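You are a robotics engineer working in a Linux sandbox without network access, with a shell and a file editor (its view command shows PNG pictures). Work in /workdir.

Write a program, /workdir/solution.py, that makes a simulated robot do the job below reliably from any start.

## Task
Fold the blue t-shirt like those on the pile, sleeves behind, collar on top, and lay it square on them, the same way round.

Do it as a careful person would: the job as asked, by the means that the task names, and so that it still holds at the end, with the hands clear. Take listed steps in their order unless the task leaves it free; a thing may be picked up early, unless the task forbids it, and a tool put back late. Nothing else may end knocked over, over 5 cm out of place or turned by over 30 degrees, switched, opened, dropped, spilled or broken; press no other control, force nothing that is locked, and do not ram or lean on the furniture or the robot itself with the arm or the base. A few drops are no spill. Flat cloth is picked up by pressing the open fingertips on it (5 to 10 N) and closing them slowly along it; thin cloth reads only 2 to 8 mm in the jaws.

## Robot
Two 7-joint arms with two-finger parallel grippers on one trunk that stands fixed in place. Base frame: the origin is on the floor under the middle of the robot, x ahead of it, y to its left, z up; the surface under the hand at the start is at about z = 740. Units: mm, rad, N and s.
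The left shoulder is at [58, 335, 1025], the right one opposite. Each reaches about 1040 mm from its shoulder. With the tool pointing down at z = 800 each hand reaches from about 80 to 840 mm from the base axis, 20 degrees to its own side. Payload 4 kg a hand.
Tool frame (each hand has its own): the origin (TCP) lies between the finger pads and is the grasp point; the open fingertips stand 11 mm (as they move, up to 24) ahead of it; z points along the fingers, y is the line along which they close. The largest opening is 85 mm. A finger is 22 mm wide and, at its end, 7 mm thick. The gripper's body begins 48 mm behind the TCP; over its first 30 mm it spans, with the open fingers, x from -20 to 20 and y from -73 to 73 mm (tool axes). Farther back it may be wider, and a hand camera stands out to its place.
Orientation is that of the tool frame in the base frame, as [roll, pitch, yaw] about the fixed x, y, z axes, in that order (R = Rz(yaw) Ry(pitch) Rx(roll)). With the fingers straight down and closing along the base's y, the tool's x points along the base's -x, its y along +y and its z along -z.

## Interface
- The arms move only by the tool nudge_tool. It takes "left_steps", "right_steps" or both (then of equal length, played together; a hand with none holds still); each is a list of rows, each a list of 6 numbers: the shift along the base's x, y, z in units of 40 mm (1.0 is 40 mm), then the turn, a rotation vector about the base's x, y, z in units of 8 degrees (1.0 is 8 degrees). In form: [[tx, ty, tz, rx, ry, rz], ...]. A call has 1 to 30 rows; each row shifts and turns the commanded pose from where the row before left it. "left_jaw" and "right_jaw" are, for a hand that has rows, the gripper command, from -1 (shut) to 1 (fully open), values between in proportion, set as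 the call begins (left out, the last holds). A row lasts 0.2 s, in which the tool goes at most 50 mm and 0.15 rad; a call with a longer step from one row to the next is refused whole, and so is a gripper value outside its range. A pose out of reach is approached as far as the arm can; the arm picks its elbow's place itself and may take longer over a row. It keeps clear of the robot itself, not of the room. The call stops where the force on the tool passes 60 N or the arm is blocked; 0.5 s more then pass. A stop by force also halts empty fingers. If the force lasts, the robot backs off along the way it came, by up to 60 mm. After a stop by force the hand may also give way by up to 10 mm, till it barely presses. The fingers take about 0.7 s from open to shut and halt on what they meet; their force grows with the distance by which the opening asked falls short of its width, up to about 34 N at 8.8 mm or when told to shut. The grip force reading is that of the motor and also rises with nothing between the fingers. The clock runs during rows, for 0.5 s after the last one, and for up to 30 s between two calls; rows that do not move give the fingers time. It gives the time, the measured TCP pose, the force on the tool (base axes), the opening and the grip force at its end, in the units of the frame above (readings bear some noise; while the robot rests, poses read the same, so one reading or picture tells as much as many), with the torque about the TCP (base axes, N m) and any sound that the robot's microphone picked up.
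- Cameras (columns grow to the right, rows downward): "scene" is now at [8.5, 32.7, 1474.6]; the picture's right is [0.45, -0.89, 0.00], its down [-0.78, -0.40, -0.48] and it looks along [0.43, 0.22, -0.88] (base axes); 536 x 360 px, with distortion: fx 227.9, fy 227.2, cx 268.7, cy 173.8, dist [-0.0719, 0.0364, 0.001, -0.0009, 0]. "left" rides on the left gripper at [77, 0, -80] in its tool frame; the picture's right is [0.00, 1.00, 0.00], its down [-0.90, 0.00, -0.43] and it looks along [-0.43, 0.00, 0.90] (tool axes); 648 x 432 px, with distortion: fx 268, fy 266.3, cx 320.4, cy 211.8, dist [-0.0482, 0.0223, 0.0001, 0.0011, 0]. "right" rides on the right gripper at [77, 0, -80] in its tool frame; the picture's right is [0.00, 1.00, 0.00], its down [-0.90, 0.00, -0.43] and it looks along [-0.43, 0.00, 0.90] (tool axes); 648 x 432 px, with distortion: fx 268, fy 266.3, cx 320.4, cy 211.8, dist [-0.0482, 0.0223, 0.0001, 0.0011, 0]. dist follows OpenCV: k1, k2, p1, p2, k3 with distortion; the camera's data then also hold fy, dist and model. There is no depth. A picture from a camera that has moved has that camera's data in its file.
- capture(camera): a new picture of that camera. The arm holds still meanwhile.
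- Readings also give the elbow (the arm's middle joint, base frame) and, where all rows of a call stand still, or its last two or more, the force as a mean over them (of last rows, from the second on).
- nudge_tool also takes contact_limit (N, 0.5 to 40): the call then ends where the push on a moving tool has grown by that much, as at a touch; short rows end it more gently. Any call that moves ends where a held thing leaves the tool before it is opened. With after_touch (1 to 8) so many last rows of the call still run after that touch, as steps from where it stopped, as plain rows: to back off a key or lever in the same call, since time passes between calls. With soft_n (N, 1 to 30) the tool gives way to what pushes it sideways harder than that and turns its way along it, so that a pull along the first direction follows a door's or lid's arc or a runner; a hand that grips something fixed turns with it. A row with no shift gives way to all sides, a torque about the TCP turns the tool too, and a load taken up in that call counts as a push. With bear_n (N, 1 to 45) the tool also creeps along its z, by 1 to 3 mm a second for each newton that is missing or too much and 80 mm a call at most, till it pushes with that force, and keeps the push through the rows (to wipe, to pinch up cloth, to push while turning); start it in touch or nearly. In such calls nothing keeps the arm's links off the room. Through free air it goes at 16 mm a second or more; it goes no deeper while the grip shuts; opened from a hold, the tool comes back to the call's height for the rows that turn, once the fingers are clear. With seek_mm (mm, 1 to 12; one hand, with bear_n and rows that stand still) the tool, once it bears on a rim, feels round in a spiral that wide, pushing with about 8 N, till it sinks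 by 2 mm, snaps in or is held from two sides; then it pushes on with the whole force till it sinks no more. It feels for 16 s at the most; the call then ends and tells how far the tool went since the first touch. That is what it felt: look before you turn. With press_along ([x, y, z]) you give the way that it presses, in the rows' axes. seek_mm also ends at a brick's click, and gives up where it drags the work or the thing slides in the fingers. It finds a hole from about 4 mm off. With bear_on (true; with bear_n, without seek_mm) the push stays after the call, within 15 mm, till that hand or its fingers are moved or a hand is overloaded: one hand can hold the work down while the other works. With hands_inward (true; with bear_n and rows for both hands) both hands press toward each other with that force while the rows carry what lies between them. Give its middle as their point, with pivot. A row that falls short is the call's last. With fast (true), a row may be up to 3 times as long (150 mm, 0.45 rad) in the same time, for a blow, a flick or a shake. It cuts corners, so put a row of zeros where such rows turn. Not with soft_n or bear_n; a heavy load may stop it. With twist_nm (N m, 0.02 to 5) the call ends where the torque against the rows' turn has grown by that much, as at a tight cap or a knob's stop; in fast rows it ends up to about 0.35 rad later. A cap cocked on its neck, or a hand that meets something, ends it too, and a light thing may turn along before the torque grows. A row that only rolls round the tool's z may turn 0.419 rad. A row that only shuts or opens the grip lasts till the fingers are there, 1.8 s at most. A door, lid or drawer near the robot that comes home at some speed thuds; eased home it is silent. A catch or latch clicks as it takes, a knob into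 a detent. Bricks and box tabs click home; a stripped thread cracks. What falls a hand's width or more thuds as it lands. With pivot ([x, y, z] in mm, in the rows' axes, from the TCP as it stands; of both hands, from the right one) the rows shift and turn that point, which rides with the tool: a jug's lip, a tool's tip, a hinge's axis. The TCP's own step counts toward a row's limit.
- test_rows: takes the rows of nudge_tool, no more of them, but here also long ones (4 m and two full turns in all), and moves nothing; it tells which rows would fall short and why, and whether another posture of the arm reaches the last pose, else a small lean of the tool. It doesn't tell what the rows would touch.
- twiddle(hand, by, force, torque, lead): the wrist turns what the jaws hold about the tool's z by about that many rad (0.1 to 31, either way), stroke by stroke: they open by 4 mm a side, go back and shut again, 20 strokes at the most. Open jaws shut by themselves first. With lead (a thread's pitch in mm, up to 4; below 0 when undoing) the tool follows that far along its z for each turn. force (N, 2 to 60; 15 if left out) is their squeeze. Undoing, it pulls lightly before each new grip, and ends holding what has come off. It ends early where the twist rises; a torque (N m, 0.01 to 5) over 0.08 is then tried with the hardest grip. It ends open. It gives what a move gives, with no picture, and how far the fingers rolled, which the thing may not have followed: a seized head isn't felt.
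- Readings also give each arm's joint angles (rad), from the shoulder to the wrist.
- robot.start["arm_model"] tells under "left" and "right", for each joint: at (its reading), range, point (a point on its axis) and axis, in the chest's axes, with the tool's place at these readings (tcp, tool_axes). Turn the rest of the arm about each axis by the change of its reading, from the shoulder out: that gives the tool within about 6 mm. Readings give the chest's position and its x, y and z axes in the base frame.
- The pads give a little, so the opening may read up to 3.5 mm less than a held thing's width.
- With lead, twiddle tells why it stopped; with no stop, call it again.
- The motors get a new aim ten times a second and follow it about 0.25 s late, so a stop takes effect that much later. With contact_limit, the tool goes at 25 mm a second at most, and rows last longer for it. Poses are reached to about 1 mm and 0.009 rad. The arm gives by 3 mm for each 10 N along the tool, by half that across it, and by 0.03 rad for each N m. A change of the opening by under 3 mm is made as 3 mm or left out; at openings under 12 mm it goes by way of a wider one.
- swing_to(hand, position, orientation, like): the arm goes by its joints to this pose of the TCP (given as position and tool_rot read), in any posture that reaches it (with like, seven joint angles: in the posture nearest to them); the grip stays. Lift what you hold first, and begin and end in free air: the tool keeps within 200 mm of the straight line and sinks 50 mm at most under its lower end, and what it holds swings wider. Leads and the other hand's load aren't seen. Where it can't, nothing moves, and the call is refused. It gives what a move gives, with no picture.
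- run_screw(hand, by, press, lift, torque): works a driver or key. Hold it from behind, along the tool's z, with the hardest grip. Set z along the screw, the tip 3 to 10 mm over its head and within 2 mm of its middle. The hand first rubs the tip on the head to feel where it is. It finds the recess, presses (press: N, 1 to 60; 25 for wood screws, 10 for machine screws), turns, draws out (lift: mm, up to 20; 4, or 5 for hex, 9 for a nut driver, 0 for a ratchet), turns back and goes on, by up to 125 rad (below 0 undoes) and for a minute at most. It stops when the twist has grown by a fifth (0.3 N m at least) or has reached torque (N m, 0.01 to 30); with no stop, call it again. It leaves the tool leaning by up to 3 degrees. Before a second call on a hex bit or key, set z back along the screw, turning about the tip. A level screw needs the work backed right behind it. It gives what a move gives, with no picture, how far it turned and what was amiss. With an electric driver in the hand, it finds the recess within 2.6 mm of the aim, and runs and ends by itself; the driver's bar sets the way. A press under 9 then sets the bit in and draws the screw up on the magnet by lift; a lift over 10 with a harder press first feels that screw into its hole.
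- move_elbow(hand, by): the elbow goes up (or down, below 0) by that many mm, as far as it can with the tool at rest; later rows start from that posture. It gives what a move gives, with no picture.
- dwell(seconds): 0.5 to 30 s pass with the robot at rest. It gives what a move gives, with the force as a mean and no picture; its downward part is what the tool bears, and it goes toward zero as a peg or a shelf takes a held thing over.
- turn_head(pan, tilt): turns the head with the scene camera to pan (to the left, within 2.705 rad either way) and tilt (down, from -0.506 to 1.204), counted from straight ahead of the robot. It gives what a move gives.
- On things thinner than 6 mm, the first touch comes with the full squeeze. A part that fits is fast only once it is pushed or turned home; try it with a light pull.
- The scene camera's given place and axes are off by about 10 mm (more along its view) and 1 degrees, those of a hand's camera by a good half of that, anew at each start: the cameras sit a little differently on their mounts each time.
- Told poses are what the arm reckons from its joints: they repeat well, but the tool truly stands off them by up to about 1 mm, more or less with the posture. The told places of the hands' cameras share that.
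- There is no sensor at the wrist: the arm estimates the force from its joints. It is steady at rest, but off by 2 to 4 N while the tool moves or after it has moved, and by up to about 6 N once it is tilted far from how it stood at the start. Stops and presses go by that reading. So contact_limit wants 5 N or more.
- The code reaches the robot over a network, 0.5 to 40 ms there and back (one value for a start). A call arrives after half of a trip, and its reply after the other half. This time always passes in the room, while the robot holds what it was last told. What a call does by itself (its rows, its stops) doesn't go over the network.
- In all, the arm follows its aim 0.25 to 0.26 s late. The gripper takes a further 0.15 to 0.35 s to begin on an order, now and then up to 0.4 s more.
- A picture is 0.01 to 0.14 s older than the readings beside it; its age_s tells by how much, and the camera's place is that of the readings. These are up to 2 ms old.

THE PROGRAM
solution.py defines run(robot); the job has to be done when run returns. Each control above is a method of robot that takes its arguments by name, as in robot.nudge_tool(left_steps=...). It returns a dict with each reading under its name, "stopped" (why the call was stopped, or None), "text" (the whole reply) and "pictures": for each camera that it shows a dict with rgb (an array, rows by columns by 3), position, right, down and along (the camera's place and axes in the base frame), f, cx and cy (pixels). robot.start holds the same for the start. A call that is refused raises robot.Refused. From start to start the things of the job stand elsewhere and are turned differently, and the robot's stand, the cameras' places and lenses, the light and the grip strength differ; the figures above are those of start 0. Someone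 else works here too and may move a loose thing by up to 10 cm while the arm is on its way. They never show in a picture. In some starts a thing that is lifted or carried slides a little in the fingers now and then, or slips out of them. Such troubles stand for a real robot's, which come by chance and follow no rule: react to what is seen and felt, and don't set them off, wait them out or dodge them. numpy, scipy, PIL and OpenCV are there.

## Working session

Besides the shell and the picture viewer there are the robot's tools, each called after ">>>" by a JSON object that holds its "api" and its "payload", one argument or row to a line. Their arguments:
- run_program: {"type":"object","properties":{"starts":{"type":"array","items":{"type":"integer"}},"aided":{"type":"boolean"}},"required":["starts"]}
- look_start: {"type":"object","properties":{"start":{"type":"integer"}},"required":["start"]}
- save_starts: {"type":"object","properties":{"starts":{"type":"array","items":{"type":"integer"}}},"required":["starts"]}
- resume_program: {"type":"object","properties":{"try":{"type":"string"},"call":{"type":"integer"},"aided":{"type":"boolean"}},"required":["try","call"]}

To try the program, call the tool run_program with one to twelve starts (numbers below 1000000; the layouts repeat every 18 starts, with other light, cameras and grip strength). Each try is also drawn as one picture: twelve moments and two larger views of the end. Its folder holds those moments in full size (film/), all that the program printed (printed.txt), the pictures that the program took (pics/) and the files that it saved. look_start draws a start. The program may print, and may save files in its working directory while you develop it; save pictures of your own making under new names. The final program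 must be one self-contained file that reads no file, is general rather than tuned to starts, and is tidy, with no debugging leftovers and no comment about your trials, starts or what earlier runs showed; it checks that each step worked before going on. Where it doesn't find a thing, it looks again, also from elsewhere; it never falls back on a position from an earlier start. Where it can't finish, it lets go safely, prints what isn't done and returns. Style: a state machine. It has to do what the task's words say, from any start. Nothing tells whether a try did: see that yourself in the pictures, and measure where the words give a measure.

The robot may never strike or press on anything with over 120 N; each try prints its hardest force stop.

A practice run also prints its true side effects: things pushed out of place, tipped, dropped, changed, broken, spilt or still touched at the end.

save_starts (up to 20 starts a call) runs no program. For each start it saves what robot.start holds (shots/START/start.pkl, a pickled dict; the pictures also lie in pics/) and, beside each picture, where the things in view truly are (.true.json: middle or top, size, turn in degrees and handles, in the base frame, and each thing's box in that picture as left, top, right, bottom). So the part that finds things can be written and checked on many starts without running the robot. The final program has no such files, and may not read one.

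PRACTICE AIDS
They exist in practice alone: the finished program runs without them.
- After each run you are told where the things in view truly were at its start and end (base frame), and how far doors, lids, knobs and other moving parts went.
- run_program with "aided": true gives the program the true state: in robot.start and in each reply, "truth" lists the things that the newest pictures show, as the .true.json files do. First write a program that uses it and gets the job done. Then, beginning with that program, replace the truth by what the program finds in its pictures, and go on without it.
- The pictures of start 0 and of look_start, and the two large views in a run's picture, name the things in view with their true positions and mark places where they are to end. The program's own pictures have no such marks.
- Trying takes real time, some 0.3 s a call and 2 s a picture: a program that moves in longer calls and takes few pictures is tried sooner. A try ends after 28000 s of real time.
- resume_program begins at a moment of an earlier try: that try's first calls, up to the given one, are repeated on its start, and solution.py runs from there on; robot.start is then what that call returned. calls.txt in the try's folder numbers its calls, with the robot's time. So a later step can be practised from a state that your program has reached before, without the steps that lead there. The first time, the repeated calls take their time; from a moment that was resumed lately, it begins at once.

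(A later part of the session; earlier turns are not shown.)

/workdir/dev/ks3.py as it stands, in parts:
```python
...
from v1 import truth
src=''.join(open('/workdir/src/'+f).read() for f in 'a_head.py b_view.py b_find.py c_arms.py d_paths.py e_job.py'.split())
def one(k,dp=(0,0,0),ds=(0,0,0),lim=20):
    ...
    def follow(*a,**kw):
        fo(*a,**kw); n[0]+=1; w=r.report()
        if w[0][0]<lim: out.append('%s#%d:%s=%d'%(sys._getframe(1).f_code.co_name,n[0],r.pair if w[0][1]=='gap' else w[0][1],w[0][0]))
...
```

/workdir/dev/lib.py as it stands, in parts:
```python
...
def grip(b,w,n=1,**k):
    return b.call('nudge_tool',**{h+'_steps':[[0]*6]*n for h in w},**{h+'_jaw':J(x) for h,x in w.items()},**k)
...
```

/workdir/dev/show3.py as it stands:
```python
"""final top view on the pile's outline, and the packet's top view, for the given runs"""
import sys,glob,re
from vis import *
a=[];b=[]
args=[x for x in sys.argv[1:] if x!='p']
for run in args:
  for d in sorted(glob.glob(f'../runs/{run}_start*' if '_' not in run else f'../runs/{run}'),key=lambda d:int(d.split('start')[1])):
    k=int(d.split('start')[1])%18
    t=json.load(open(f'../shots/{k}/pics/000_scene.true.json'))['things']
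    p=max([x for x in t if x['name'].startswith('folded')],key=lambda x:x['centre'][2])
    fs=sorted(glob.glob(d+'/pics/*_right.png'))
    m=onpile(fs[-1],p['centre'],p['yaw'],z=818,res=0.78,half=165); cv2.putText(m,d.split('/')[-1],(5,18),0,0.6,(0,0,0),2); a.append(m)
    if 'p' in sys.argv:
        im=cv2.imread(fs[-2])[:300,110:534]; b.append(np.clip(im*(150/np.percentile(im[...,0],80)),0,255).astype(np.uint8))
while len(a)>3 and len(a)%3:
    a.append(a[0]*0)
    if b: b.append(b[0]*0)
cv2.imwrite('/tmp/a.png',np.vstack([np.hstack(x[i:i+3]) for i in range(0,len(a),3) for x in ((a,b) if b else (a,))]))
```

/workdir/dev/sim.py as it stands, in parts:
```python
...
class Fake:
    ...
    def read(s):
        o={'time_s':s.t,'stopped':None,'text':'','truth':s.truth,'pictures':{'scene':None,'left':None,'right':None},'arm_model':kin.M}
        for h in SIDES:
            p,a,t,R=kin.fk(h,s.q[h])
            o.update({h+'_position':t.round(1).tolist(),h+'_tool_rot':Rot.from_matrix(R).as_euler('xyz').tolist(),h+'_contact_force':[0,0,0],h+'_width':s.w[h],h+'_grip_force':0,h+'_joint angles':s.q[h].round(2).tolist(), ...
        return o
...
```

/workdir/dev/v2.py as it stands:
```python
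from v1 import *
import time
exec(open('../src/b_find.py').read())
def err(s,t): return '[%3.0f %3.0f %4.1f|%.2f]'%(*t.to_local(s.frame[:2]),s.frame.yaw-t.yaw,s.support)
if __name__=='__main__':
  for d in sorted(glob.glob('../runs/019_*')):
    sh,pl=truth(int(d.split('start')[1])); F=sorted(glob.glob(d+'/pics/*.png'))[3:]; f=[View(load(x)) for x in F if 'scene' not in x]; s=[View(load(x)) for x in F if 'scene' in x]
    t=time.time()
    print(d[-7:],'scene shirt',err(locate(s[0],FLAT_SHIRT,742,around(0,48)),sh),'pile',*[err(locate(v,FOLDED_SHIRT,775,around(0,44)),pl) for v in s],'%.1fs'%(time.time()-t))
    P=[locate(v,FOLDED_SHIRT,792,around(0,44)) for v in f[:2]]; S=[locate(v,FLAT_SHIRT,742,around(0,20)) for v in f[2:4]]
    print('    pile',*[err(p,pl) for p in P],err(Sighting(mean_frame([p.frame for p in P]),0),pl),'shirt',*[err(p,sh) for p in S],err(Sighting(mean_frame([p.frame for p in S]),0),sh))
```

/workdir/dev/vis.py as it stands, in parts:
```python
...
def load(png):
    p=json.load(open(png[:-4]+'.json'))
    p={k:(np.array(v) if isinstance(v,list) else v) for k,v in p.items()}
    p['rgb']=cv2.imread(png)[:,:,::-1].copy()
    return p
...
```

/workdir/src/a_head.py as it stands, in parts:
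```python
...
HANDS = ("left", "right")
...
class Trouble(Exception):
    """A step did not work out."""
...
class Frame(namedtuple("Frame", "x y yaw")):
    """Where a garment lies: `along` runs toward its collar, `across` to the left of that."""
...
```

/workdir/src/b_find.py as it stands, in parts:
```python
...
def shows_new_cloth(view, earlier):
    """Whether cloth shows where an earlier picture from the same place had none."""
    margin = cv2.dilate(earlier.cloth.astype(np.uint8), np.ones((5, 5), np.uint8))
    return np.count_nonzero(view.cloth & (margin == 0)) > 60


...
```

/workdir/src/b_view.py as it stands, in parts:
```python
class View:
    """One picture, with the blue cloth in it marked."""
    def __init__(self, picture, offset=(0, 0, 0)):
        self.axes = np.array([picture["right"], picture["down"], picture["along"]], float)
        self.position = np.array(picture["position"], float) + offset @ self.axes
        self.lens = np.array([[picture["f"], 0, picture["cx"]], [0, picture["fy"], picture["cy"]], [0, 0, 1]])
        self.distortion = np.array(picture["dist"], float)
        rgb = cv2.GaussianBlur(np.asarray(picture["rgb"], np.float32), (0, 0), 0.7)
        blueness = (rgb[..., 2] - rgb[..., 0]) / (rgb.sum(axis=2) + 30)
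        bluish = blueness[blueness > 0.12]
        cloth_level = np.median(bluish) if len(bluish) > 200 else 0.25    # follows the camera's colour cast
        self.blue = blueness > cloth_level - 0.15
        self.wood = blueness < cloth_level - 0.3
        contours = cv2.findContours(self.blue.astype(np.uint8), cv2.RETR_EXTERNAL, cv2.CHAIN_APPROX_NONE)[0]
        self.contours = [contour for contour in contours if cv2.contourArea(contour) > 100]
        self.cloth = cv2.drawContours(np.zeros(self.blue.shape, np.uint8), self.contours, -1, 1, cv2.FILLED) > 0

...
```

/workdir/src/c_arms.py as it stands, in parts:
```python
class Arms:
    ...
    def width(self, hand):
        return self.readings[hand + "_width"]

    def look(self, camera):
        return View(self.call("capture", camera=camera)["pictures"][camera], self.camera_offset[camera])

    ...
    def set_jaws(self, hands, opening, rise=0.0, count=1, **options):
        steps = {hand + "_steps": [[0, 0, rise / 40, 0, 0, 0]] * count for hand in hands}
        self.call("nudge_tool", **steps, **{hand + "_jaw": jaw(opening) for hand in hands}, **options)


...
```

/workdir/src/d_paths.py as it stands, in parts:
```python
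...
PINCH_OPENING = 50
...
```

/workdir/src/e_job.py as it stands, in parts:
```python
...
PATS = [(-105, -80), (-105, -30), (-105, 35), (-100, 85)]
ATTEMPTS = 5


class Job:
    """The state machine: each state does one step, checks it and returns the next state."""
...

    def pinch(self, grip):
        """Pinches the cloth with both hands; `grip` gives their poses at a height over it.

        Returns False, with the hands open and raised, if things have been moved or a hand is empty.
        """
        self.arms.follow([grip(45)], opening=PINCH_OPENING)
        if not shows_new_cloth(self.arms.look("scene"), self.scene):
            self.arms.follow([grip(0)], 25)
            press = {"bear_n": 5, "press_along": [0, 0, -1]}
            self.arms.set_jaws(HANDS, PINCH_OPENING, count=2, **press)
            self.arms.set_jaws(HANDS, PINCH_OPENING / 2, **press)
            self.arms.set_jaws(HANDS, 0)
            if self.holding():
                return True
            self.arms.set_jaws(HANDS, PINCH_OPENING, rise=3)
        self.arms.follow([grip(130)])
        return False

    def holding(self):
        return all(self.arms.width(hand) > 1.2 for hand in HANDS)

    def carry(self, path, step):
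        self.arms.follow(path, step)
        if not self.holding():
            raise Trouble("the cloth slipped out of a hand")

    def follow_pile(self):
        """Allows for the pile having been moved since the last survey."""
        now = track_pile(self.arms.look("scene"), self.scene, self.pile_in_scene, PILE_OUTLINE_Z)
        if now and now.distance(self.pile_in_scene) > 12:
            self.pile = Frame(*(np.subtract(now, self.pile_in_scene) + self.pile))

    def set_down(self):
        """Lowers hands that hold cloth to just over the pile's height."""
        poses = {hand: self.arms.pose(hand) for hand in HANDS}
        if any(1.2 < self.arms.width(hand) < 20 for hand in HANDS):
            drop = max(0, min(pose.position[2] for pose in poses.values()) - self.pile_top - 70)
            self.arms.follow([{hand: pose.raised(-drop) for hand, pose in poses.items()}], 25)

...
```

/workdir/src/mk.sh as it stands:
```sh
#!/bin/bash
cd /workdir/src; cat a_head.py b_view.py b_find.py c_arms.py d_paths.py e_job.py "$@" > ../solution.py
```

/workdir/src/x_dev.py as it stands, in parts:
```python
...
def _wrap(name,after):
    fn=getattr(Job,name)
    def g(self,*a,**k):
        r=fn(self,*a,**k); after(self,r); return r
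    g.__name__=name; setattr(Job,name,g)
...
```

>>> {"api": "run_program", "payload": {
  "starts": [10,17,1005,1006,1003,52020,1010,52033,1014,1013,1016,1002],
  "aided": true
}}

```text
start 10: the program ran to its end; ended at 140 s after 61 calls; force stops 0; side effects: none; picture: runs/024_start10/film.png
truly, at the start (base frame, mm): blue t-shirt middle [539.0, 74.0, 742.0], its own corners (two of the hem, then the upper outer ends) [[263.0, 231.0, 742.0], [298.0, -133.0, 743.0], [691.0, -187.0, 742.0], [639.0, 359.0, 743.0]], the middle of its top edge [762.0, 95.0, 742.0], 100% lying open; folded blue t-shirt middle [400.0, -375.0, 792.0], turned -85.0 degrees; folded blue t-shirt middle [407.0, -376.0, 771.0], turned -84.0 degrees; folded blue t-shirt middle [412.0, -371.0, 750.0], turned -86.0 degrees
truly, at the end (base frame, mm): blue t-shirt middle [398.0, -373.0, 813.0], its own corners (two of the hem, then the upper outer ends) [[509.0, -324.0, 807.0], [528.0, -393.0, 798.0], [431.0, -327.0, 803.0], [413.0, -406.0, 814.0]], the middle of its top edge [517.0, -363.0, 810.0], 28% lying open; folded blue t-shirt middle [400.0, -375.0, 792.0], turned -85.0 degrees; folded blue t-shirt middle [407.0, -376.0, 771.0], turned -84.0 degrees; folded blue t-shirt middle [412.0, -371.0, 750.0], turned -86.0 degrees; cap carton middle [835.0, -520.0, 785.0], turned -94.0 degrees
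survey> measure_pile (275 35 6.8) (371 -367 4.4)
pile> grip_across (401 -376 4.3) 800.7 [8.8 4.1 0.9]
grip_across>fold_across t=56 real=210 w=[6.0, 6.8]
survey> grip_side (386 60 -20.9) (371 -367 4.3)
grip_side>lay_on_pile t=95 real=508 w=[7.1, 8.8]
packet(391 73 -22.2) top 26.0 size None C [[43, -202, 7], [238, -150, 2], [230, 155, 12], [1, 159, 10]] neck [233, 20, 6]
inspect>None t=140 real=989 w=[30.4, 84.8]
end top 30.0 size None C [[-113, -89, 10], [131, -98, 8], [114, 103, 7], [-122, 98, 9]] neck [118, 2, 8]

start 17: the program ran to its end; ended at 137 s after 61 calls; force stops 0; side effects: none; picture: runs/024_start17/film.png
truly, at the start (base frame, mm): blue t-shirt middle [507.0, 124.0, 742.0], its own corners (two of the hem, then the upper outer ends) [[242.0, 299.0, 742.0], [253.0, -66.0, 743.0], [642.0, -146.0, 743.0], [625.0, 403.0, 743.0]], the middle of its top edge [731.0, 131.0, 742.0], 100% lying open; folded blue t-shirt middle [512.0, -338.0, 792.0], turned -64.0 degrees; folded blue t-shirt middle [518.0, -343.0, 771.0], turned -63.0 degrees; folded blue t-shirt middle [520.0, -335.0, 750.0], turned -66.0 degrees
truly, at the end (base frame, mm): blue t-shirt middle [505.0, -340.0, 812.0], its own corners (two of the hem, then the upper outer ends) [[595.0, -264.0, 804.0], [641.0, -329.0, 803.0], [536.0, -280.0, 803.0], [534.0, -364.0, 818.0]], the middle of its top edge [612.0, -287.0, 809.0], 30% lying open; folded blue t-shirt middle [512.0, -338.0, 792.0], turned -64.0 degrees; folded blue t-shirt middle [518.0, -343.0, 771.0], turned -63.0 degrees; folded blue t-shirt middle [520.0, -335.0, 750.0], turned -66.0 degrees; cap carton middle [835.0, -470.0, 785.0], turned -94.0 degrees
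survey> measure_pile (273 98 1.3) (491 -339 22.5)
pile> grip_across (511 -339 24.7) 801.3 [-5.3  1.   0.3]
grip_across>fold_across t=54 real=223 w=[6.5, 3.2]
survey> grip_side (415 67 -22.4) (492 -340 22.3)
grip_side>lay_on_pile t=96 real=519 w=[6.8, 6.8]
packet(389 87 -22.0) top 27.0 size None C [[5, -156, 7], [232, -153, 2], [229, 164, 2], [51, 208, 5]] neck [233, 24, 7]
inspect>None t=137 real=1026 w=[30.4, 85.2]
end top 30.0 size None C [[-120, -94, 15], [119, -109, 7], [113, 99, 5], [-125, 107, 19]] neck [112, 2, 7]

start 1005: the program ran to its end; ended at 137 s after 61 calls; force stops 0; side effects: none; picture: runs/024_start1005/film.png
truly, at the start (base frame, mm): blue t-shirt middle [499.0, 147.0, 742.0], its own corners (two of the hem, then the upper outer ends) [[224.0, 305.0, 742.0], [257.0, -58.0, 743.0], [650.0, -115.0, 743.0], [600.0, 432.0, 743.0]], the middle of its top edge [722.0, 167.0, 742.0], 100% lying open; folded blue t-shirt middle [495.0, -353.0, 792.0], turned -107.0 degrees; folded blue t-shirt middle [495.0, -365.0, 771.0], turned -106.0 degrees; folded blue t-shirt middle [503.0, -359.0, 750.0], turned -109.0 degrees
truly, at the end (base frame, mm): blue t-shirt middle [491.0, -352.0, 813.0], its own corners (two of the hem, then the upper outer ends) [[612.0, -359.0, 804.0], [591.0, -412.0, 804.0], [543.0, -323.0, 803.0], [492.0, -395.0, 812.0]], the middle of its top edge [609.0, -387.0, 809.0], 29% lying open; folded blue t-shirt middle [495.0, -353.0, 792.0], turned -107.0 degrees; folded blue t-shirt middle [495.0, -365.0, 771.0], turned -106.0 degrees; folded blue t-shirt middle [503.0, -359.0, 750.0], turned -109.0 degrees; cap carton middle [785.0, -470.0, 785.0], turned -94.0 degrees
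survey> measure_pile (249 122 6.2) (485 -343 -17.4)
pile> grip_across (494 -355 -18.5) 802.8 [8.1 2.  0.4]
grip_across>fold_across t=57 real=239 w=[3.1, 5.3]
survey> grip_side (402 65 -21.6) (484 -342 -17.4)
grip_side>lay_on_pile t=99 real=601 w=[6.0, 6.5]
packet(385 73 -23.2) top 29.0 size None C [[9, -159, 15], [238, -160, 2], [236, 164, 2], [4, 151, 19]] neck [239, 22, 8]
inspect>None t=137 real=1072 w=[30.0, 85.2]
end top 32.0 size None C [[-110, -98, 8], [115, -103, 7], [120, 94, 9], [-120, 104, 19]] neck [119, 1, 7]

start 1006: the program ran to its end; ended at 126 s after 61 calls; force stops 0; side effects: none; picture: runs/024_start1006/film.png
truly, at the start (base frame, mm): blue t-shirt middle [469.0, 108.0, 742.0], its own corners (two of the hem, then the upper outer ends) [[224.0, 310.0, 742.0], [196.0, -53.0, 743.0], [574.0, -175.0, 743.0], [617.0, 372.0, 743.0]], the middle of its top edge [692.0, 91.0, 742.0], 100% lying open; folded blue t-shirt middle [387.0, -291.0, 792.0], turned -103.0 degrees; folded blue t-shirt middle [387.0, -306.0, 771.0], turned -102.0 degrees; folded blue t-shirt middle [394.0, -299.0, 750.0], turned -105.0 degrees
truly, at the end (base frame, mm): blue t-shirt middle [379.0, -288.0, 814.0], its own corners (two of the hem, then the upper outer ends) [[504.0, -267.0, 804.0], [478.0, -355.0, 804.0], [430.0, -253.0, 803.0], [403.0, -320.0, 809.0]], the middle of its top edge [496.0, -325.0, 810.0], 29% lying open; folded blue t-shirt middle [387.0, -291.0, 792.0], turned -103.0 degrees; folded blue t-shirt middle [387.0, -306.0, 771.0], turned -102.0 degrees; folded blue t-shirt middle [394.0, -299.0, 750.0], turned -105.0 degrees; cap carton middle [785.0, -470.0, 785.0], turned -94.0 degrees
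survey> measure_pile (215 133 -4.1) (376 -282 -13.7)
pile> grip_across (385 -293 -14.2) 802.8 [ 0.4 11.   2.5]
grip_across>fold_across t=47 real=181 w=[4.8, 4.8]
survey> grip_side (399 130 -21.8) (376 -281 -13.8)
grip_side>lay_on_pile t=86 real=515 w=[7.1, 7.1]
packet(383 123 -20.8) top 27.0 size None C [[36, -198, 7], [227, -163, 5], [235, 164, 2], [7, 158, 15]] neck [238, 18, 8]
inspect>None t=126 real=1039 w=[30.3, 85.3]
end top 32.0 size None C [[-122, -91, 18], [103, -111, 21], [106, 97, 15], [-117, 105, 11]] neck [114, -9, 8]

start 1003: the program ran to its end; ended at 130 s after 61 calls; force stops 0; side effects: none; picture: runs/024_start1003/film.png
truly, at the start (base frame, mm): blue t-shirt middle [517.0, 122.0, 742.0], its own corners (two of the hem, then the upper outer ends) [[234.0, 264.0, 742.0], [286.0, -96.0, 743.0], [682.0, -132.0, 743.0], [603.0, 411.0, 743.0]], the middle of its top edge [739.0, 154.0, 742.0], 100% lying open; folded blue t-shirt middle [435.0, -309.0, 792.0], turned -97.0 degrees; folded blue t-shirt middle [437.0, -320.0, 771.0], turned -96.0 degrees; folded blue t-shirt middle [443.0, -317.0, 750.0], turned -98.0 degrees
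truly, at the end (base frame, mm): blue t-shirt middle [435.0, -307.0, 812.0], its own corners (two of the hem, then the upper outer ends) [[553.0, -281.0, 803.0], [550.0, -361.0, 803.0], [484.0, -273.0, 803.0], [453.0, -339.0, 808.0]], the middle of its top edge [557.0, -321.0, 811.0], 30% lying open; folded blue t-shirt middle [435.0, -309.0, 792.0], turned -97.0 degrees; folded blue t-shirt middle [437.0, -320.0, 771.0], turned -96.0 degrees; folded blue t-shirt middle [443.0, -317.0, 750.0], turned -98.0 degrees; cap carton middle [785.0, -470.0, 785.0], turned -94.0 degrees
survey> measure_pile (267 82 8.6) (417 -298 -8.1)
pile> grip_across (434 -310 -7.6) 802.8 [-7.6 -0.9 -0.2]
grip_across>fold_across t=50 real=230 w=[4.5, 3.2]
survey> grip_side (398 106 -20.4) (417 -298 -8.0)
grip_side>lay_on_pile t=89 real=547 w=[7.0, 7.0]
packet(382 107 -20.6) top 30.0 size None C [[3, -151, 12], [235, -154, 4], [235, 163, 7], [56, 210, 11]] neck [240, 23, 8]
inspect>None t=130 real=1030 w=[30.4, 85.1]
end top 28.0 size None C [[-108, -97, 11], [120, -103, 5], [117, 106, 3], [-117, 106, 18]] neck [123, 3, 9]

start 52020: the program ran to its end; ended at 129 s after 61 calls; force stops 0; side effects: none; picture: runs/024_start52020/film.png
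truly, at the start (base frame, mm): blue t-shirt middle [476.0, 49.0, 742.0], its own corners (two of the hem, then the upper outer ends) [[195.0, 197.0, 742.0], [242.0, -165.0, 743.0], [637.0, -207.0, 742.0], [567.0, 337.0, 743.0]], the middle of its top edge [698.0, 78.0, 742.0], 100% lying open; folded blue t-shirt middle [412.0, -420.0, 792.0], turned -88.0 degrees; folded blue t-shirt middle [419.0, -424.0, 771.0], turned -87.0 degrees; folded blue t-shirt middle [421.0, -420.0, 750.0], turned -90.0 degrees
truly, at the end (base frame, mm): blue t-shirt middle [406.0, -421.0, 813.0], its own corners (two of the hem, then the upper outer ends) [[523.0, -362.0, 803.0], [533.0, -453.0, 803.0], [449.0, -375.0, 803.0], [418.0, -441.0, 820.0]], the middle of its top edge [523.0, -414.0, 809.0], 29% lying open; folded blue t-shirt middle [412.0, -420.0, 792.0], turned -88.0 degrees; folded blue t-shirt middle [419.0, -424.0, 771.0], turned -87.0 degrees; folded blue t-shirt middle [421.0, -420.0, 750.0], turned -90.0 degrees; cap carton middle [785.0, -570.0, 785.0], turned -94.0 degrees
survey> measure_pile (232 17 6.0) (388 -402 -0.9)
pile> grip_across (412 -422 0.4) 802.6 [-6.2 -4.7 -1.1]
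grip_across>fold_across t=47 real=217 w=[7.9, 3.6]
survey> grip_side (406 61 -23.4) (387 -401 -1.0)
grip_side>lay_on_pile t=88 real=569 w=[8.9, 7.9]
packet(390 69 -22.7) top 27.0 size None C [[40, -201, 9], [232, -160, 5], [228, 160, 2], [34, 200, 5]] neck [230, 23, 7]
inspect>None t=129 real=1069 w=[30.0, 85.1]
end top 32.0 size None C [[-102, -102, 13], [125, -106, 8], [111, 107, 3], [-117, 107, 15]] neck [111, 2, 7]

start 1010: the program ran to its end; ended at 126 s after 61 calls; force stops 0; side effects: none; picture: runs/024_start1010/film.png
truly, at the start (base frame, mm): blue t-shirt middle [545.0, 147.0, 742.0], its own corners (two of the hem, then the upper outer ends) [[266.0, 299.0, 742.0], [307.0, -63.0, 743.0], [702.0, -111.0, 742.0], [640.0, 434.0, 743.0]], the middle of its top edge [768.0, 172.0, 742.0], 100% lying open; folded blue t-shirt middle [477.0, -385.0, 792.0], turned -98.0 degrees; folded blue t-shirt middle [478.0, -397.0, 771.0], turned -97.0 degrees; folded blue t-shirt middle [484.0, -394.0, 750.0], turned -100.0 degrees
truly, at the end (base frame, mm): blue t-shirt middle [468.0, -383.0, 813.0], its own corners (two of the hem, then the upper outer ends) [[583.0, -362.0, 804.0], [587.0, -461.0, 806.0], [522.0, -355.0, 803.0], [482.0, -399.0, 807.0]], the middle of its top edge [586.0, -400.0, 809.0], 29% lying open; folded blue t-shirt middle [477.0, -385.0, 792.0], turned -98.0 degrees; folded blue t-shirt middle [478.0, -397.0, 771.0], turned -97.0 degrees; folded blue t-shirt middle [484.0, -394.0, 750.0], turned -100.0 degrees; cap carton middle [835.0, -470.0, 785.0], turned -94.0 degrees
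survey> measure_pile (296 97 5.1) (437 -392 -10.9)
pile> grip_across (476 -387 -9.3) 802.5 [-3.1 -1.2 -0.3]
grip_across>fold_across t=48 real=214 w=[3.5, 4.7]
survey> grip_side (401 56 -23.9) (436 -392 -10.9)
grip_side>lay_on_pile t=86 real=529 w=[7.0, 6.2]
packet(391 80 -22.7) top 29.0 size None C [[-2, -156, 11], [232, -154, 4], [229, 164, 2], [48, 204, 7]] neck [233, 23, 8]
inspect>None t=126 real=1027 w=[30.0, 84.6]
end top 34.0 size None C [[-120, -103, 10], [112, -110, 13], [107, 101, 14], [-126, 106, 20]] neck [110, 0, 7]

start 52033: the program ran to its end; ended at 134 s after 61 calls; force stops 0; side effects: none; picture: runs/024_start52033/film.png
truly, at the start (base frame, mm): blue t-shirt middle [517.0, 121.0, 742.0], its own corners (two of the hem, then the upper outer ends) [[234.0, 264.0, 742.0], [286.0, -97.0, 743.0], [682.0, -132.0, 743.0], [603.0, 411.0, 743.0]], the middle of its top edge [739.0, 154.0, 742.0], 100% lying open; folded blue t-shirt middle [435.0, -309.0, 792.0], turned -97.0 degrees; folded blue t-shirt middle [437.0, -320.0, 771.0], turned -96.0 degrees; folded blue t-shirt middle [443.0, -317.0, 750.0], turned -98.0 degrees
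truly, at the end (base frame, mm): blue t-shirt middle [437.0, -307.0, 813.0], its own corners (two of the hem, then the upper outer ends) [[555.0, -277.0, 803.0], [551.0, -376.0, 798.0], [479.0, -269.0, 803.0], [454.0, -338.0, 808.0]], the middle of its top edge [557.0, -322.0, 813.0], 29% lying open; folded blue t-shirt middle [435.0, -309.0, 792.0], turned -97.0 degrees; folded blue t-shirt middle [437.0, -320.0, 771.0], turned -96.0 degrees; folded blue t-shirt middle [443.0, -317.0, 750.0], turned -98.0 degrees; cap carton middle [785.0, -470.0, 785.0], turned -94.0 degrees
survey> measure_pile (267 60 8.2) (411 -319 -8.4)
pile> grip_across (435 -310 -7.3) 801.3 [4.6 6.6 1.6]
grip_across>fold_across t=54 real=154 w=[3.3, 3.3]
survey> grip_side (398 93 -22.3) (411 -319 -8.4)
grip_side>lay_on_pile t=94 real=444 w=[7.2, 6.9]
packet(385 118 -22.2) top 28.0 size None C [[38, -197, 10], [247, -152, 6], [238, 163, 2], [12, 161, 9]] neck [239, 22, 7]
inspect>None t=134 real=933 w=[30.3, 85.2]
end top 36.0 size None C [[-109, -94, 6], [131, -98, 4], [117, 103, 13], [-117, 100, 20]] neck [123, 2, 11]

start 1014: the program ran to its end; ended at 140 s after 61 calls; force stops 0; side effects: none; picture: runs/024_start1014/film.png
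truly, at the start (base frame, mm): blue t-shirt middle [471.0, 8.0, 742.0], its own corners (two of the hem, then the upper outer ends) [[202.0, 177.0, 742.0], [221.0, -188.0, 743.0], [612.0, -260.0, 743.0], [584.0, 288.0, 743.0]], the middle of its top edge [695.0, 19.0, 742.0], 100% lying open; folded blue t-shirt middle [493.0, -512.0, 792.0], turned -65.0 degrees; folded blue t-shirt middle [499.0, -518.0, 771.0], turned -64.0 degrees; folded blue t-shirt middle [502.0, -510.0, 750.0], turned -67.0 degrees; cap carton middle [785.0, -620.0, 785.0], turned -94.0 degrees
truly, at the end (base frame, mm): blue t-shirt middle [488.0, -512.0, 813.0], its own corners (two of the hem, then the upper outer ends) [[577.0, -436.0, 804.0], [609.0, -487.0, 804.0], [512.0, -443.0, 803.0], [510.0, -541.0, 812.0]], the middle of its top edge [594.0, -459.0, 810.0], 29% lying open; folded blue t-shirt middle [493.0, -512.0, 792.0], turned -65.0 degrees; folded blue t-shirt middle [499.0, -518.0, 771.0], turned -64.0 degrees; folded blue t-shirt middle [502.0, -510.0, 750.0], turned -67.0 degrees
survey> measure_pile (222 -10 3.6) (430 -454 24.0)
pile> grip_across (493 -513 23.9) 802.3 [-4.1  9.4  2.2]
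grip_across>fold_across t=50 real=259 w=[4.9, 4.0]
survey> grip_side (398 66 -20.7) (427 -452 24.6)
grip_side>lay_on_pile t=94 real=607 w=[6.5, 5.9]
packet(386 70 -21.6) top 26.0 size None C [[59, -213, 9], [219, -159, 10], [235, 161, 2], [45, 200, 5]] neck [233, 23, 7]
inspect>None t=140 real=1096 w=[30.1, 85.1]
end top 32.0 size None C [[-101, -92, 13], [116, -105, 2], [116, 96, 8], [-125, 104, 15]] neck [114, 5, 8]

start 1013: the program ran to its end; ended at 125 s after 61 calls; force stops 0; side effects: none; picture: runs/024_start1013/film.png
truly, at the start (base frame, mm): blue t-shirt middle [501.0, -20.0, 742.0], its own corners (two of the hem, then the upper outer ends) [[243.0, 164.0, 742.0], [240.0, -200.0, 743.0], [626.0, -295.0, 743.0], [630.0, 254.0, 743.0]], the middle of its top edge [725.0, -21.0, 742.0], 100% lying open; folded blue t-shirt middle [505.0, -531.0, 792.0], turned -110.0 degrees; folded blue t-shirt middle [505.0, -541.0, 771.0], turned -109.0 degrees; folded blue t-shirt middle [512.0, -535.0, 750.0], turned -112.0 degrees
truly, at the end (base frame, mm): blue t-shirt middle [498.0, -529.0, 812.0], its own corners (two of the hem, then the upper outer ends) [[617.0, -536.0, 804.0], [593.0, -599.0, 803.0], [549.0, -501.0, 803.0], [505.0, -572.0, 812.0]], the middle of its top edge [614.0, -569.0, 807.0], 29% lying open; folded blue t-shirt middle [505.0, -531.0, 792.0], turned -110.0 degrees; folded blue t-shirt middle [505.0, -541.0, 771.0], turned -109.0 degrees; folded blue t-shirt middle [512.0, -535.0, 750.0], turned -112.0 degrees
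survey> measure_pile (251 -22 -0.5) (472 -504 -22.0)
pile> grip_across (504 -533 -21.4) 803.2 [-5.3 -0.4 -0.1]
grip_across>fold_across t=47 real=208 w=[4.8, 5.1]
survey> grip_side (402 72 -22.2) (471 -503 -21.7)
grip_side>lay_on_pile t=85 real=542 w=[7.2, 6.5]
packet(386 79 -22.3) top 27.0 size None C [[3, -159, 16], [233, -157, 2], [229, 162, 2], [3, 155, 16]] neck [238, 22, 7]
inspect>None t=125 real=1058 w=[30.4, 85.1]
end top 30.0 size None C [[-113, -101, 15], [114, -105, 11], [113, 98, 9], [-120, 108, 8]] neck [115, 2, 5]

start 1016: the program ran to its end; ended at 123 s after 61 calls; force stops 0; side effects: none; picture: runs/024_start1016/film.png
truly, at the start (base frame, mm): blue t-shirt middle [534.0, 68.0, 742.0], its own corners (two of the hem, then the upper outer ends) [[263.0, 233.0, 742.0], [287.0, -131.0, 743.0], [678.0, -198.0, 743.0], [643.0, 350.0, 743.0]], the middle of its top edge [758.0, 82.0, 742.0], 100% lying open; folded blue t-shirt middle [543.0, -484.0, 792.0], turned -66.0 degrees; folded blue t-shirt middle [549.0, -490.0, 771.0], turned -65.0 degrees; folded blue t-shirt middle [552.0, -482.0, 750.0], turned -68.0 degrees
truly, at the end (base frame, mm): blue t-shirt middle [536.0, -488.0, 813.0], its own corners (two of the hem, then the upper outer ends) [[621.0, -402.0, 804.0], [665.0, -486.0, 804.0], [553.0, -441.0, 803.0], [562.0, -509.0, 810.0]], the middle of its top edge [645.0, -434.0, 809.0], 30% lying open; folded blue t-shirt middle [543.0, -484.0, 792.0], turned -66.0 degrees; folded blue t-shirt middle [549.0, -490.0, 771.0], turned -65.0 degrees; folded blue t-shirt middle [552.0, -482.0, 750.0], turned -68.0 degrees
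survey> measure_pile (285 68 4.3) (516 -432 18.5)
pile> grip_across (543 -486 22.5) 802.2 [ 4.3 -0.6 -0.1]
grip_across>fold_across t=46 real=214 w=[6.9, 3.6]
survey> grip_side (388 62 -20.6) (515 -432 18.3)
grip_side>lay_on_pile t=80 real=434 w=[7.1, 6.9]
packet(384 70 -21.1) top 29.0 size None C [[6, -156, 8], [227, -148, 2], [233, 163, 2], [6, 157, 8]] neck [236, 22, 7]
inspect>None t=123 real=934 w=[30.4, 85.3]
end top 32.0 size None C [[-113, -111, 9], [116, -108, 13], [104, 108, 2], [-125, 105, 22]] neck [114, 4, 7]

start 1002: the program ran to its end; ended at 128 s after 61 calls; force stops 0; side effects: none; picture: runs/024_start1002/film.png
truly, at the start (base frame, mm): blue t-shirt middle [501.0, 91.0, 742.0], its own corners (two of the hem, then the upper outer ends) [[221.0, 240.0, 742.0], [266.0, -122.0, 743.0], [661.0, -165.0, 743.0], [593.0, 379.0, 743.0]], the middle of its top edge [723.0, 119.0, 742.0], 100% lying open; folded blue t-shirt middle [425.0, -389.0, 792.0], turned -82.0 degrees; folded blue t-shirt middle [432.0, -390.0, 771.0], turned -81.0 degrees; folded blue t-shirt middle [437.0, -383.0, 750.0], turned -84.0 degrees
truly, at the end (base frame, mm): blue t-shirt middle [420.0, -389.0, 813.0], its own corners (two of the hem, then the upper outer ends) [[530.0, -338.0, 803.0], [539.0, -415.0, 804.0], [465.0, -342.0, 803.0], [443.0, -422.0, 811.0]], the middle of its top edge [541.0, -369.0, 811.0], 29% lying open; folded blue t-shirt middle [425.0, -389.0, 792.0], turned -82.0 degrees; folded blue t-shirt middle [432.0, -390.0, 771.0], turned -81.0 degrees; folded blue t-shirt middle [437.0, -383.0, 750.0], turned -84.0 degrees; cap carton middle [785.0, -520.0, 785.0], turned -94.0 degrees
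survey> measure_pile (248 52 6.9) (397 -378 5.8)
pile> grip_across (425 -391 6.9) 802.6 [-0.3  5.3  1.2]
grip_across>fold_across t=47 real=203 w=[4.8, 3.5]
survey> grip_side (397 63 -22.0) (397 -378 5.6)
grip_side>lay_on_pile t=87 real=535 w=[7.0, 7.0]
packet(384 75 -22.2) top 26.0 size None C [[41, -200, 8], [234, -160, 2], [233, 163, 2], [1, 152, 17]] neck [236, 22, 8]
inspect>None t=128 real=1005 w=[30.4, 85.1]
end top 27.0 size None C [[-114, -95, 24], [110, -108, 17], [109, 101, 5], [-118, 107, 22]] neck [118, 4, 9]
```

```bash
cd /workdir/dev; python3 show3.py 024; python3 -c "
import cv2; a=cv2.imread('/tmp/a.png'); cv2.imwrite('/tmp/a.png',cv2.resize(a,None,fx=.8,fy=.8,interpolation=cv2.INTER_AREA))"
```

```text
(no output)
```

View /tmp/a.png

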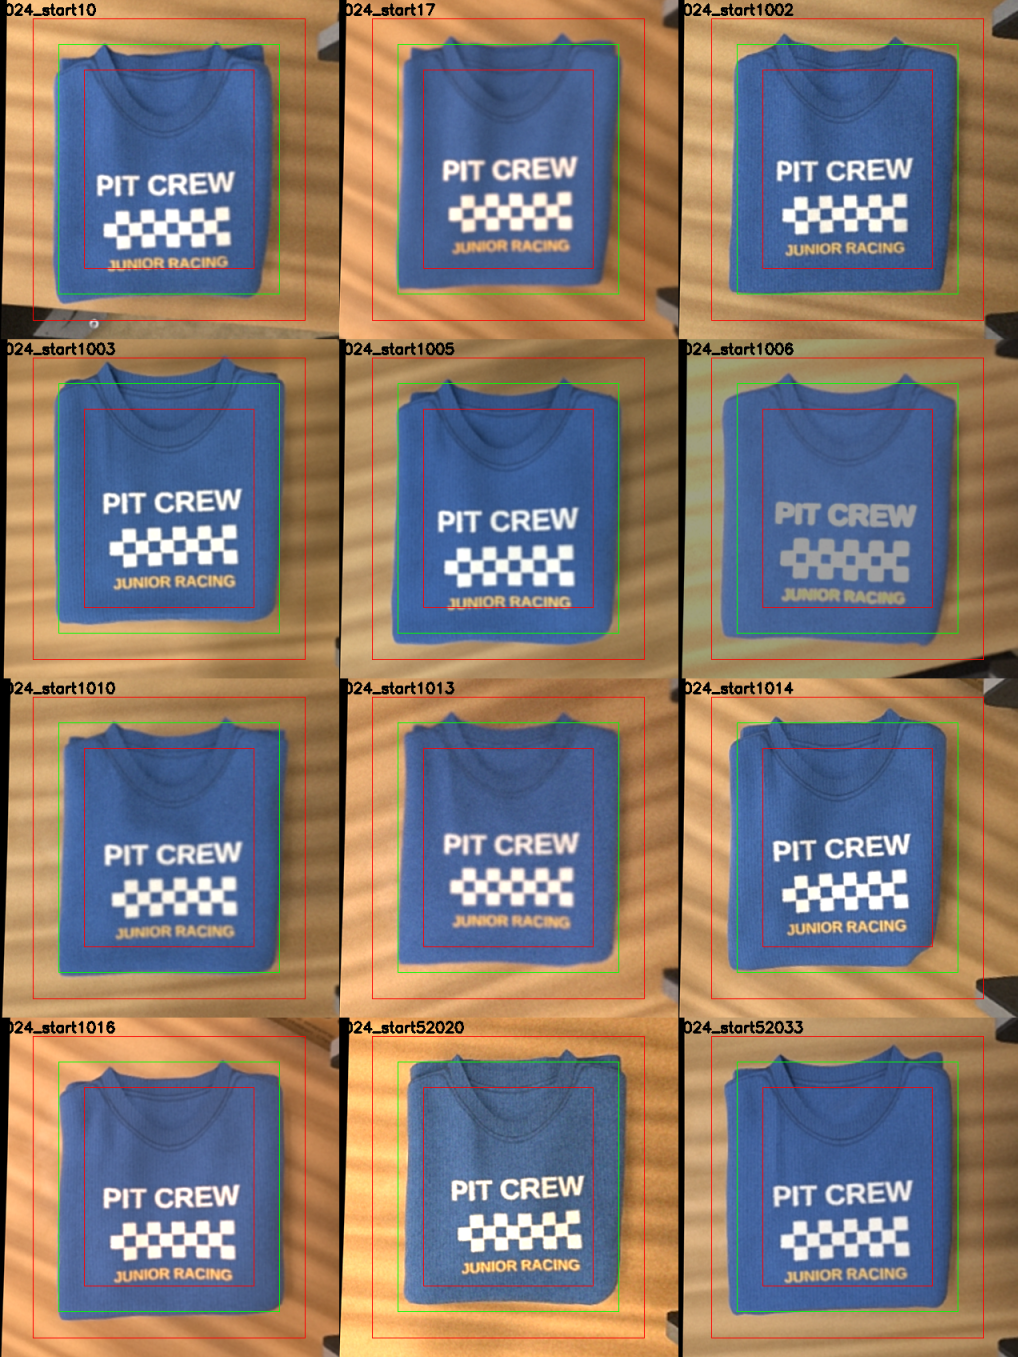

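```bash
cd /workdir/src; cat > x_fault.py <<'EOF'
# ---- fault injection
_once=set()
def _first(tag):
    if tag in _once: return False
    _once.add(tag); return True
_run=run
def run(robot):
    sh=[x for x in robot.start['truth'] if x['name']=='blue t-shirt'][0]['centre']
    mode='A' if abs(sh[1]-49)<3 else 'B' if abs(sh[1]+118)<3 else 'C'
    print('mode',mode)
    if mode=='A':
        h=Job.holding
        Job.holding=lambda j: h(j) and not _first('side' if j.packet else 'cross')
    if mode=='B':
        def after(j,r):
            if not j.packet and _first('s'):
                j.shirt=Frame(*np.add(j.shirt,(60,80,10))); j.pile_in_scene=Frame(*np.add(j.pile_in_scene,(70,70,10)))
            if j.packet and _first('p'): j.packet=Frame(*np.add(j.packet,(50,70,8)))
        _wrap('survey',after)
    if mode=='C':
        c=Job.carry
        def carry(j,path,step):
            if step==22: j.arms.set_jaws(['left'],30); j.arms.set_jaws(['left'],0)
            c(j,path,step)
        Job.carry=carry
    _run(robot)
EOF
./mk.sh x_dev.py x_fault.py; cd ../dev; cat > v7.py <<'EOF'
from v2 import *
T=[]
for f in sorted(glob.glob('../runs/024_start1006/pics/*.png'))[3:]:
    p=load(f); v=View(p); rgb=cv2.GaussianBlur(p['rgb'].astype(np.float32),(0,0),.7); b=(rgb[...,2]-rgb[...,0])/(rgb.sum(2)+30)
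    ring=(cv2.dilate(v.cloth.astype(np.uint8),np.ones((21,21)))>0)&~(cv2.dilate(v.cloth.astype(np.uint8),np.ones((7,7)))>0)
    print(f[-13:],np.percentile(b[v.blue],[5,50,95]).round(2),np.percentile(b[ring],[5,50,75,90]).round(2),'%.2f'%v.wood[ring].mean())
    if 'scene' not in f:
        im=p['rgb'][...,::-1].copy(); m=im.copy(); m[v.wood]=(0,120,0); m[v.blue]=(255,0,0); T.append(cv2.resize(np.vstack([im,m]),None,fx=.5,fy=.5))
cv2.imwrite('/tmp/b.png',np.hstack([T[i] for i in (1,3,4,5)]))
EOF
python3 v7.py
```

```text
005_scene.png [0.11 0.21 0.23] [-0.25 -0.22 -0.2  -0.17] 1.00
007_right.png [0.16 0.26 0.27] [-0.21 -0.14 -0.11 -0.09] 1.00
012_right.png [0.16 0.27 0.27] [-0.2  -0.15 -0.12 -0.1 ] 1.00
015_right.png [0.14 0.22 0.27] [-0.21 -0.14 -0.1  -0.04] 0.81
/019_left.png [0.21 0.23 0.23] [-0.23 -0.2  -0.2  -0.02] 0.90
020_right.png [0.18 0.23 0.24] [-0.22 -0.18 -0.14 -0.  ] 0.87
022_scene.png [0.1  0.21 0.23] [-0.25 -0.21 -0.19 -0.06] 0.85
038_scene.png [0.08 0.2  0.24] [-0.24 -0.21 -0.2  -0.18] 1.00
040_right.png [0.16 0.23 0.24] [-0.2  -0.15 -0.12 -0.09] 0.94
044_scene.png [0.08 0.2  0.23] [-0.24 -0.19 -0.08 -0.05] 0.70
050_scene.png [0.07 0.2  0.23] [-0.24 -0.19 -0.07 -0.05] 0.67
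052_scene.png [0.08 0.19 0.24] [-0.25 -0.22 -0.18 -0.06] 0.88
074_right.png [0.15 0.23 0.24] [-0.21 -0.15 -0.11 -0.09] 0.98
076_scene.png [0.07 0.19 0.21] [-0.25 -0.22 -0.21 -0.19] 1.00
```

View /tmp/b.png

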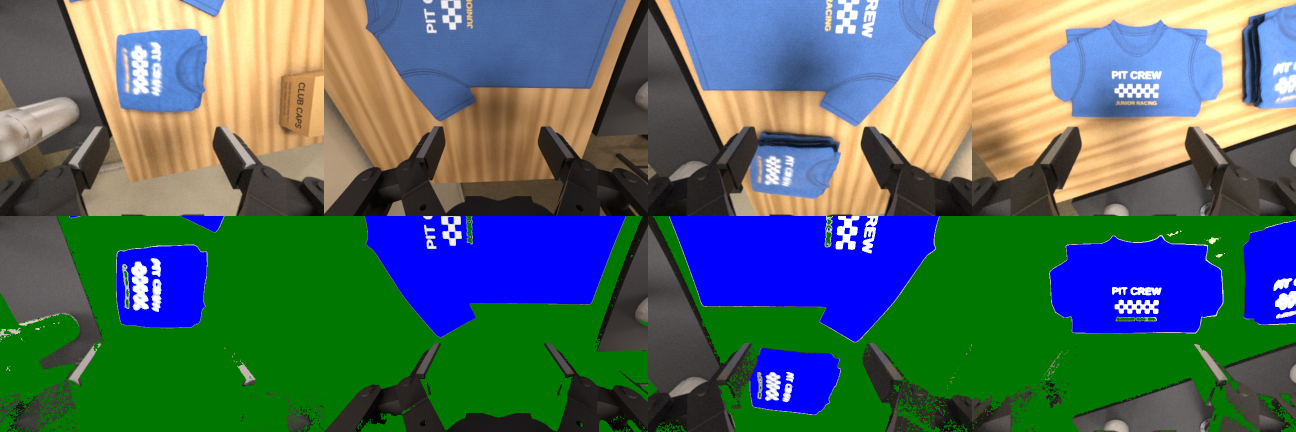

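>>> {"api": "run_program", "payload": {
  "starts": [54,55,56],
  "aided": true
}}

```text
start 54: the program ran to its end; ended at 115 s after 58 calls; force stops 0; side effects: none; picture: runs/025_start54/film.png
truly, at the start (base frame, mm): blue t-shirt middle [476.0, 49.0, 742.0], its own corners (two of the hem, then the upper outer ends) [[195.0, 197.0, 742.0], [242.0, -165.0, 743.0], [637.0, -207.0, 742.0], [567.0, 338.0, 743.0]], the middle of its top edge [698.0, 78.0, 742.0], 100% lying open; folded blue t-shirt middle [412.0, -420.0, 792.0], turned -88.0 degrees; folded blue t-shirt middle [419.0, -424.0, 771.0], turned -87.0 degrees; folded blue t-shirt middle [421.0, -419.0, 750.0], turned -90.0 degrees
truly, at the end (base frame, mm): blue t-shirt middle [473.0, 49.0, 743.0], its own corners (two of the hem, then the upper outer ends) [[217.0, 200.0, 742.0], [263.0, -162.0, 742.0], [615.0, -209.0, 742.0], [547.0, 334.0, 742.0]], the middle of its top edge [680.0, 75.0, 742.0], 97% lying open; folded blue t-shirt middle [412.0, -420.0, 792.0], turned -88.0 degrees; folded blue t-shirt middle [419.0, -424.0, 771.0], turned -87.0 degrees; folded blue t-shirt middle [421.0, -419.0, 750.0], turned -90.0 degrees; cap carton middle [785.0, -570.0, 785.0], turned -94.0 degrees
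mode A
survey> measure_pile (220 12 7.8) (386 -400 0.2)
pile> grip_across (412 -421 0.8) 802.5 [7.2 1.9 0.4]
grip_across>survey t=54 real=291 w=[50.0, 50.3]
survey> grip_across (258 29 8.7) (387 -401 0.2)
grip_across>survey t=65 real=311 w=[84.8, 85.2]
survey> grip_across (258 28 8.7) (387 -401 0.2)
grip_across>survey t=78 real=332 w=[84.8, 85.2]
survey> grip_across (258 28 8.9) (387 -401 0.2)
grip_across>survey t=90 real=356 w=[84.8, 85.2]
survey> grip_across (258 28 8.8) (387 -401 0.2)
grip_across>survey t=103 real=380 w=[84.8, 85.2]
survey> grip_across (259 29 8.5) (387 -401 0.2)
Not done: the shirt is not folded; too many attempts at grip_across.

start 55: the program ran to its end; ended at 135 s after 61 calls; force stops 0; side effects: none; picture: runs/025_start55/film.png
truly, at the start (base frame, mm): blue t-shirt middle [499.0, -118.0, 742.0], its own corners (two of the hem, then the upper outer ends) [[240.0, 65.0, 742.0], [239.0, -300.0, 743.0], [625.0, -392.0, 743.0], [626.0, 156.0, 743.0]], the middle of its top edge [723.0, -118.0, 742.0], 100% lying open; folded blue t-shirt middle [386.0, -466.0, 792.0], turned -90.0 degrees; folded blue t-shirt middle [391.0, -471.0, 771.0], turned -88.0 degrees; folded blue t-shirt middle [394.0, -467.0, 750.0], turned -91.0 degrees
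truly, at the end (base frame, mm): blue t-shirt middle [388.0, -466.0, 814.0], its own corners (two of the hem, then the upper outer ends) [[497.0, -434.0, 804.0], [500.0, -514.0, 804.0], [447.0, -440.0, 804.0], [386.0, -496.0, 807.0]], the middle of its top edge [510.0, -453.0, 811.0], 30% lying open; folded blue t-shirt middle [386.0, -466.0, 792.0], turned -90.0 degrees; folded blue t-shirt middle [391.0, -471.0, 771.0], turned -88.0 degrees; folded blue t-shirt middle [394.0, -467.0, 750.0], turned -91.0 degrees
mode B
survey> measure_pile (225 -105 0.1) (346 -429 -0.9)
pile> grip_across (385 -467 -1.0) 803.0 [2.  5.9 1.4]
grip_across>fold_across t=51 real=183 w=[7.2, 4.0]
survey> grip_side (375 79 -22.5) (345 -429 -0.8)
grip_side>lay_on_pile t=93 real=528 w=[6.4, 6.0]
packet(379 68 -24.3) top 27.0 size None C [[75, -205, 11], [228, -148, 5], [237, 174, 2], [35, 203, 8]] neck [245, 35, 7]
inspect>None t=135 real=719 w=[30.0, 85.2]
end top 33.0 size None C [[-96, -101, 5], [126, -108, 9], [124, 90, 12], [-120, 101, 15]] neck [124, 13, 9]

start 56: the program ran to its end; ended at 122 s after 51 calls; force stops 0; side effects: none; picture: runs/025_start56/film.png
truly, at the start (base frame, mm): blue t-shirt middle [545.0, 147.0, 742.0], its own corners (two of the hem, then the upper outer ends) [[267.0, 299.0, 742.0], [307.0, -63.0, 743.0], [702.0, -112.0, 742.0], [640.0, 434.0, 743.0]], the middle of its top edge [768.0, 172.0, 742.0], 100% lying open; folded blue t-shirt middle [477.0, -385.0, 792.0], turned -98.0 degrees; folded blue t-shirt middle [478.0, -397.0, 771.0], turned -97.0 degrees; folded blue t-shirt middle [484.0, -394.0, 750.0], turned -100.0 degrees
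truly, at the end (base frame, mm): blue t-shirt middle [502.0, -527.0, 778.0], its own corners (two of the hem, then the upper outer ends) [[597.0, -557.0, 765.0], [614.0, -439.0, 790.0], [562.0, -350.0, 805.0], [538.0, -521.0, 791.0]], the middle of its top edge [599.0, -544.0, 760.0], 28% lying open; folded blue t-shirt middle [477.0, -385.0, 792.0], turned -98.0 degrees; folded blue t-shirt middle [478.0, -397.0, 771.0], turned -97.0 degrees; folded blue t-shirt middle [484.0, -394.0, 750.0], turned -100.0 degrees; cap carton middle [835.0, -470.0, 785.0], turned -94.0 degrees
mode C
survey> measure_pile (281 126 7.8) (450 -358 -8.4)
pile> grip_across (476 -387 -9.3) 802.7 [4.2 5.5 1.3]
grip_across>fold_across t=54 real=194 w=[3.5, 6.6]
survey> grip_side (384 90 -21.8) (449 -358 -8.4)
grip_side>lay_on_pile t=93 real=514 w=[7.0, 7.0]
packet(386 79 -21.6) top 27.0 size None C [[39, -197, 9], [226, -159, 2], [232, 162, 2], [44, 205, 9]] neck [240, 22, 7]
Not done: the shirt's sides are not folded, and it is not on the pile; the cloth slipped out of a hand.
```

```bash
cd /workdir/src; python3 - <<'EOF'
s=open('e_job.py').read()
a=s.index('    def pinch(self, grip):'); b=s.index('    def follow_pile(self):')
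s=s[:a]+'''    def pinch(self, grip):
        """Pinches the cloth with both hands; `grip` gives their poses at a height over it.

        A hand that comes up empty tries again with more force.  Returns False, with
        the hands open and raised, if that does not help or things have been moved.
        """
        self.arms.follow([grip(45)], opening=PINCH_OPENING)
        if not shows_new_cloth(self.arms.look("scene"), self.scene):
            empty = HANDS
            for force in PINCH_FORCES_N:
                self.arms.follow([{hand: grip(0)[hand] for hand in empty}], 25)
                press = {"bear_n": force, "press_along": [0, 0, -1]}
                self.arms.set_jaws(empty, PINCH_OPENING, count=2, **press)
                self.arms.set_jaws(empty, PINCH_OPENING / 2, **press)
                self.arms.set_jaws(empty, 0)
                empty = self.empty_hands()
                if not empty:
                    return True
                self.arms.follow([{hand: grip(45)[hand] for hand in empty}], 25, opening=PINCH_OPENING)
            self.arms.set_jaws(HANDS, PINCH_OPENING, rise=3)
        self.arms.follow([grip(130)])
        return False

    def empty_hands(self):
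        return [hand for hand in HANDS if not 1.2 < self.arms.width(hand) < 20]

    def carry(self, path, step):
        self.arms.follow(path, step)
        if self.empty_hands():
            raise Trouble("the cloth slipped out of a hand")

'''+s[b:]
s=s.replace('''        if any(1.2 < self.arms.width(hand) < 20 for hand in HANDS):
''','''        if len(self.empty_hands()) < len(HANDS):
''')
s=s.replace('''ATTEMPTS = 5
''','''PINCH_FORCES_N = (5, 7, 9)
ATTEMPTS = 5
''')
open('e_job.py','w').write(s)
s=open('b_view.py').read()
s=s.replace('''        self.wood = blueness < cloth_level - 0.3
''','''        self.wood = (blueness < cloth_level - 0.3) | (rgb[..., 0] > 245)    # glare washes the wood's colour out
''')
open('b_view.py','w').write(s)
s=open('x_fault.py').read()
a=s.index("    sh=[x"); 
s=s[:a]+'''    sh=[x for x in robot.start['truth'] if x['name']=='blue t-shirt'][0]['centre']
    hands={49:['left'],-118:['right']}.get(round(sh[1]),['left','right']); print('miss',hands)
    e=Job.empty_hands
    def empty(j):
        if _first('side' if j.packet else 'cross'):
            j.arms.set_jaws(hands,50,rise=3); j.arms.set_jaws(hands,50,rise=35); j.arms.set_jaws(hands,0); print('after miss',e(j))
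        return e(j)
    Job.empty_hands=empty
    _run(robot)
'''
open('x_fault.py','w').write(s)
EOF
./mk.sh x_dev.py x_fault.py; cd ../dev; python3 ks3.py | awk 'NF>1'
```

```text
7 carry#17:fore-upper=18 carry#18:fore-upper=19
8 carry#19:l5=18
```

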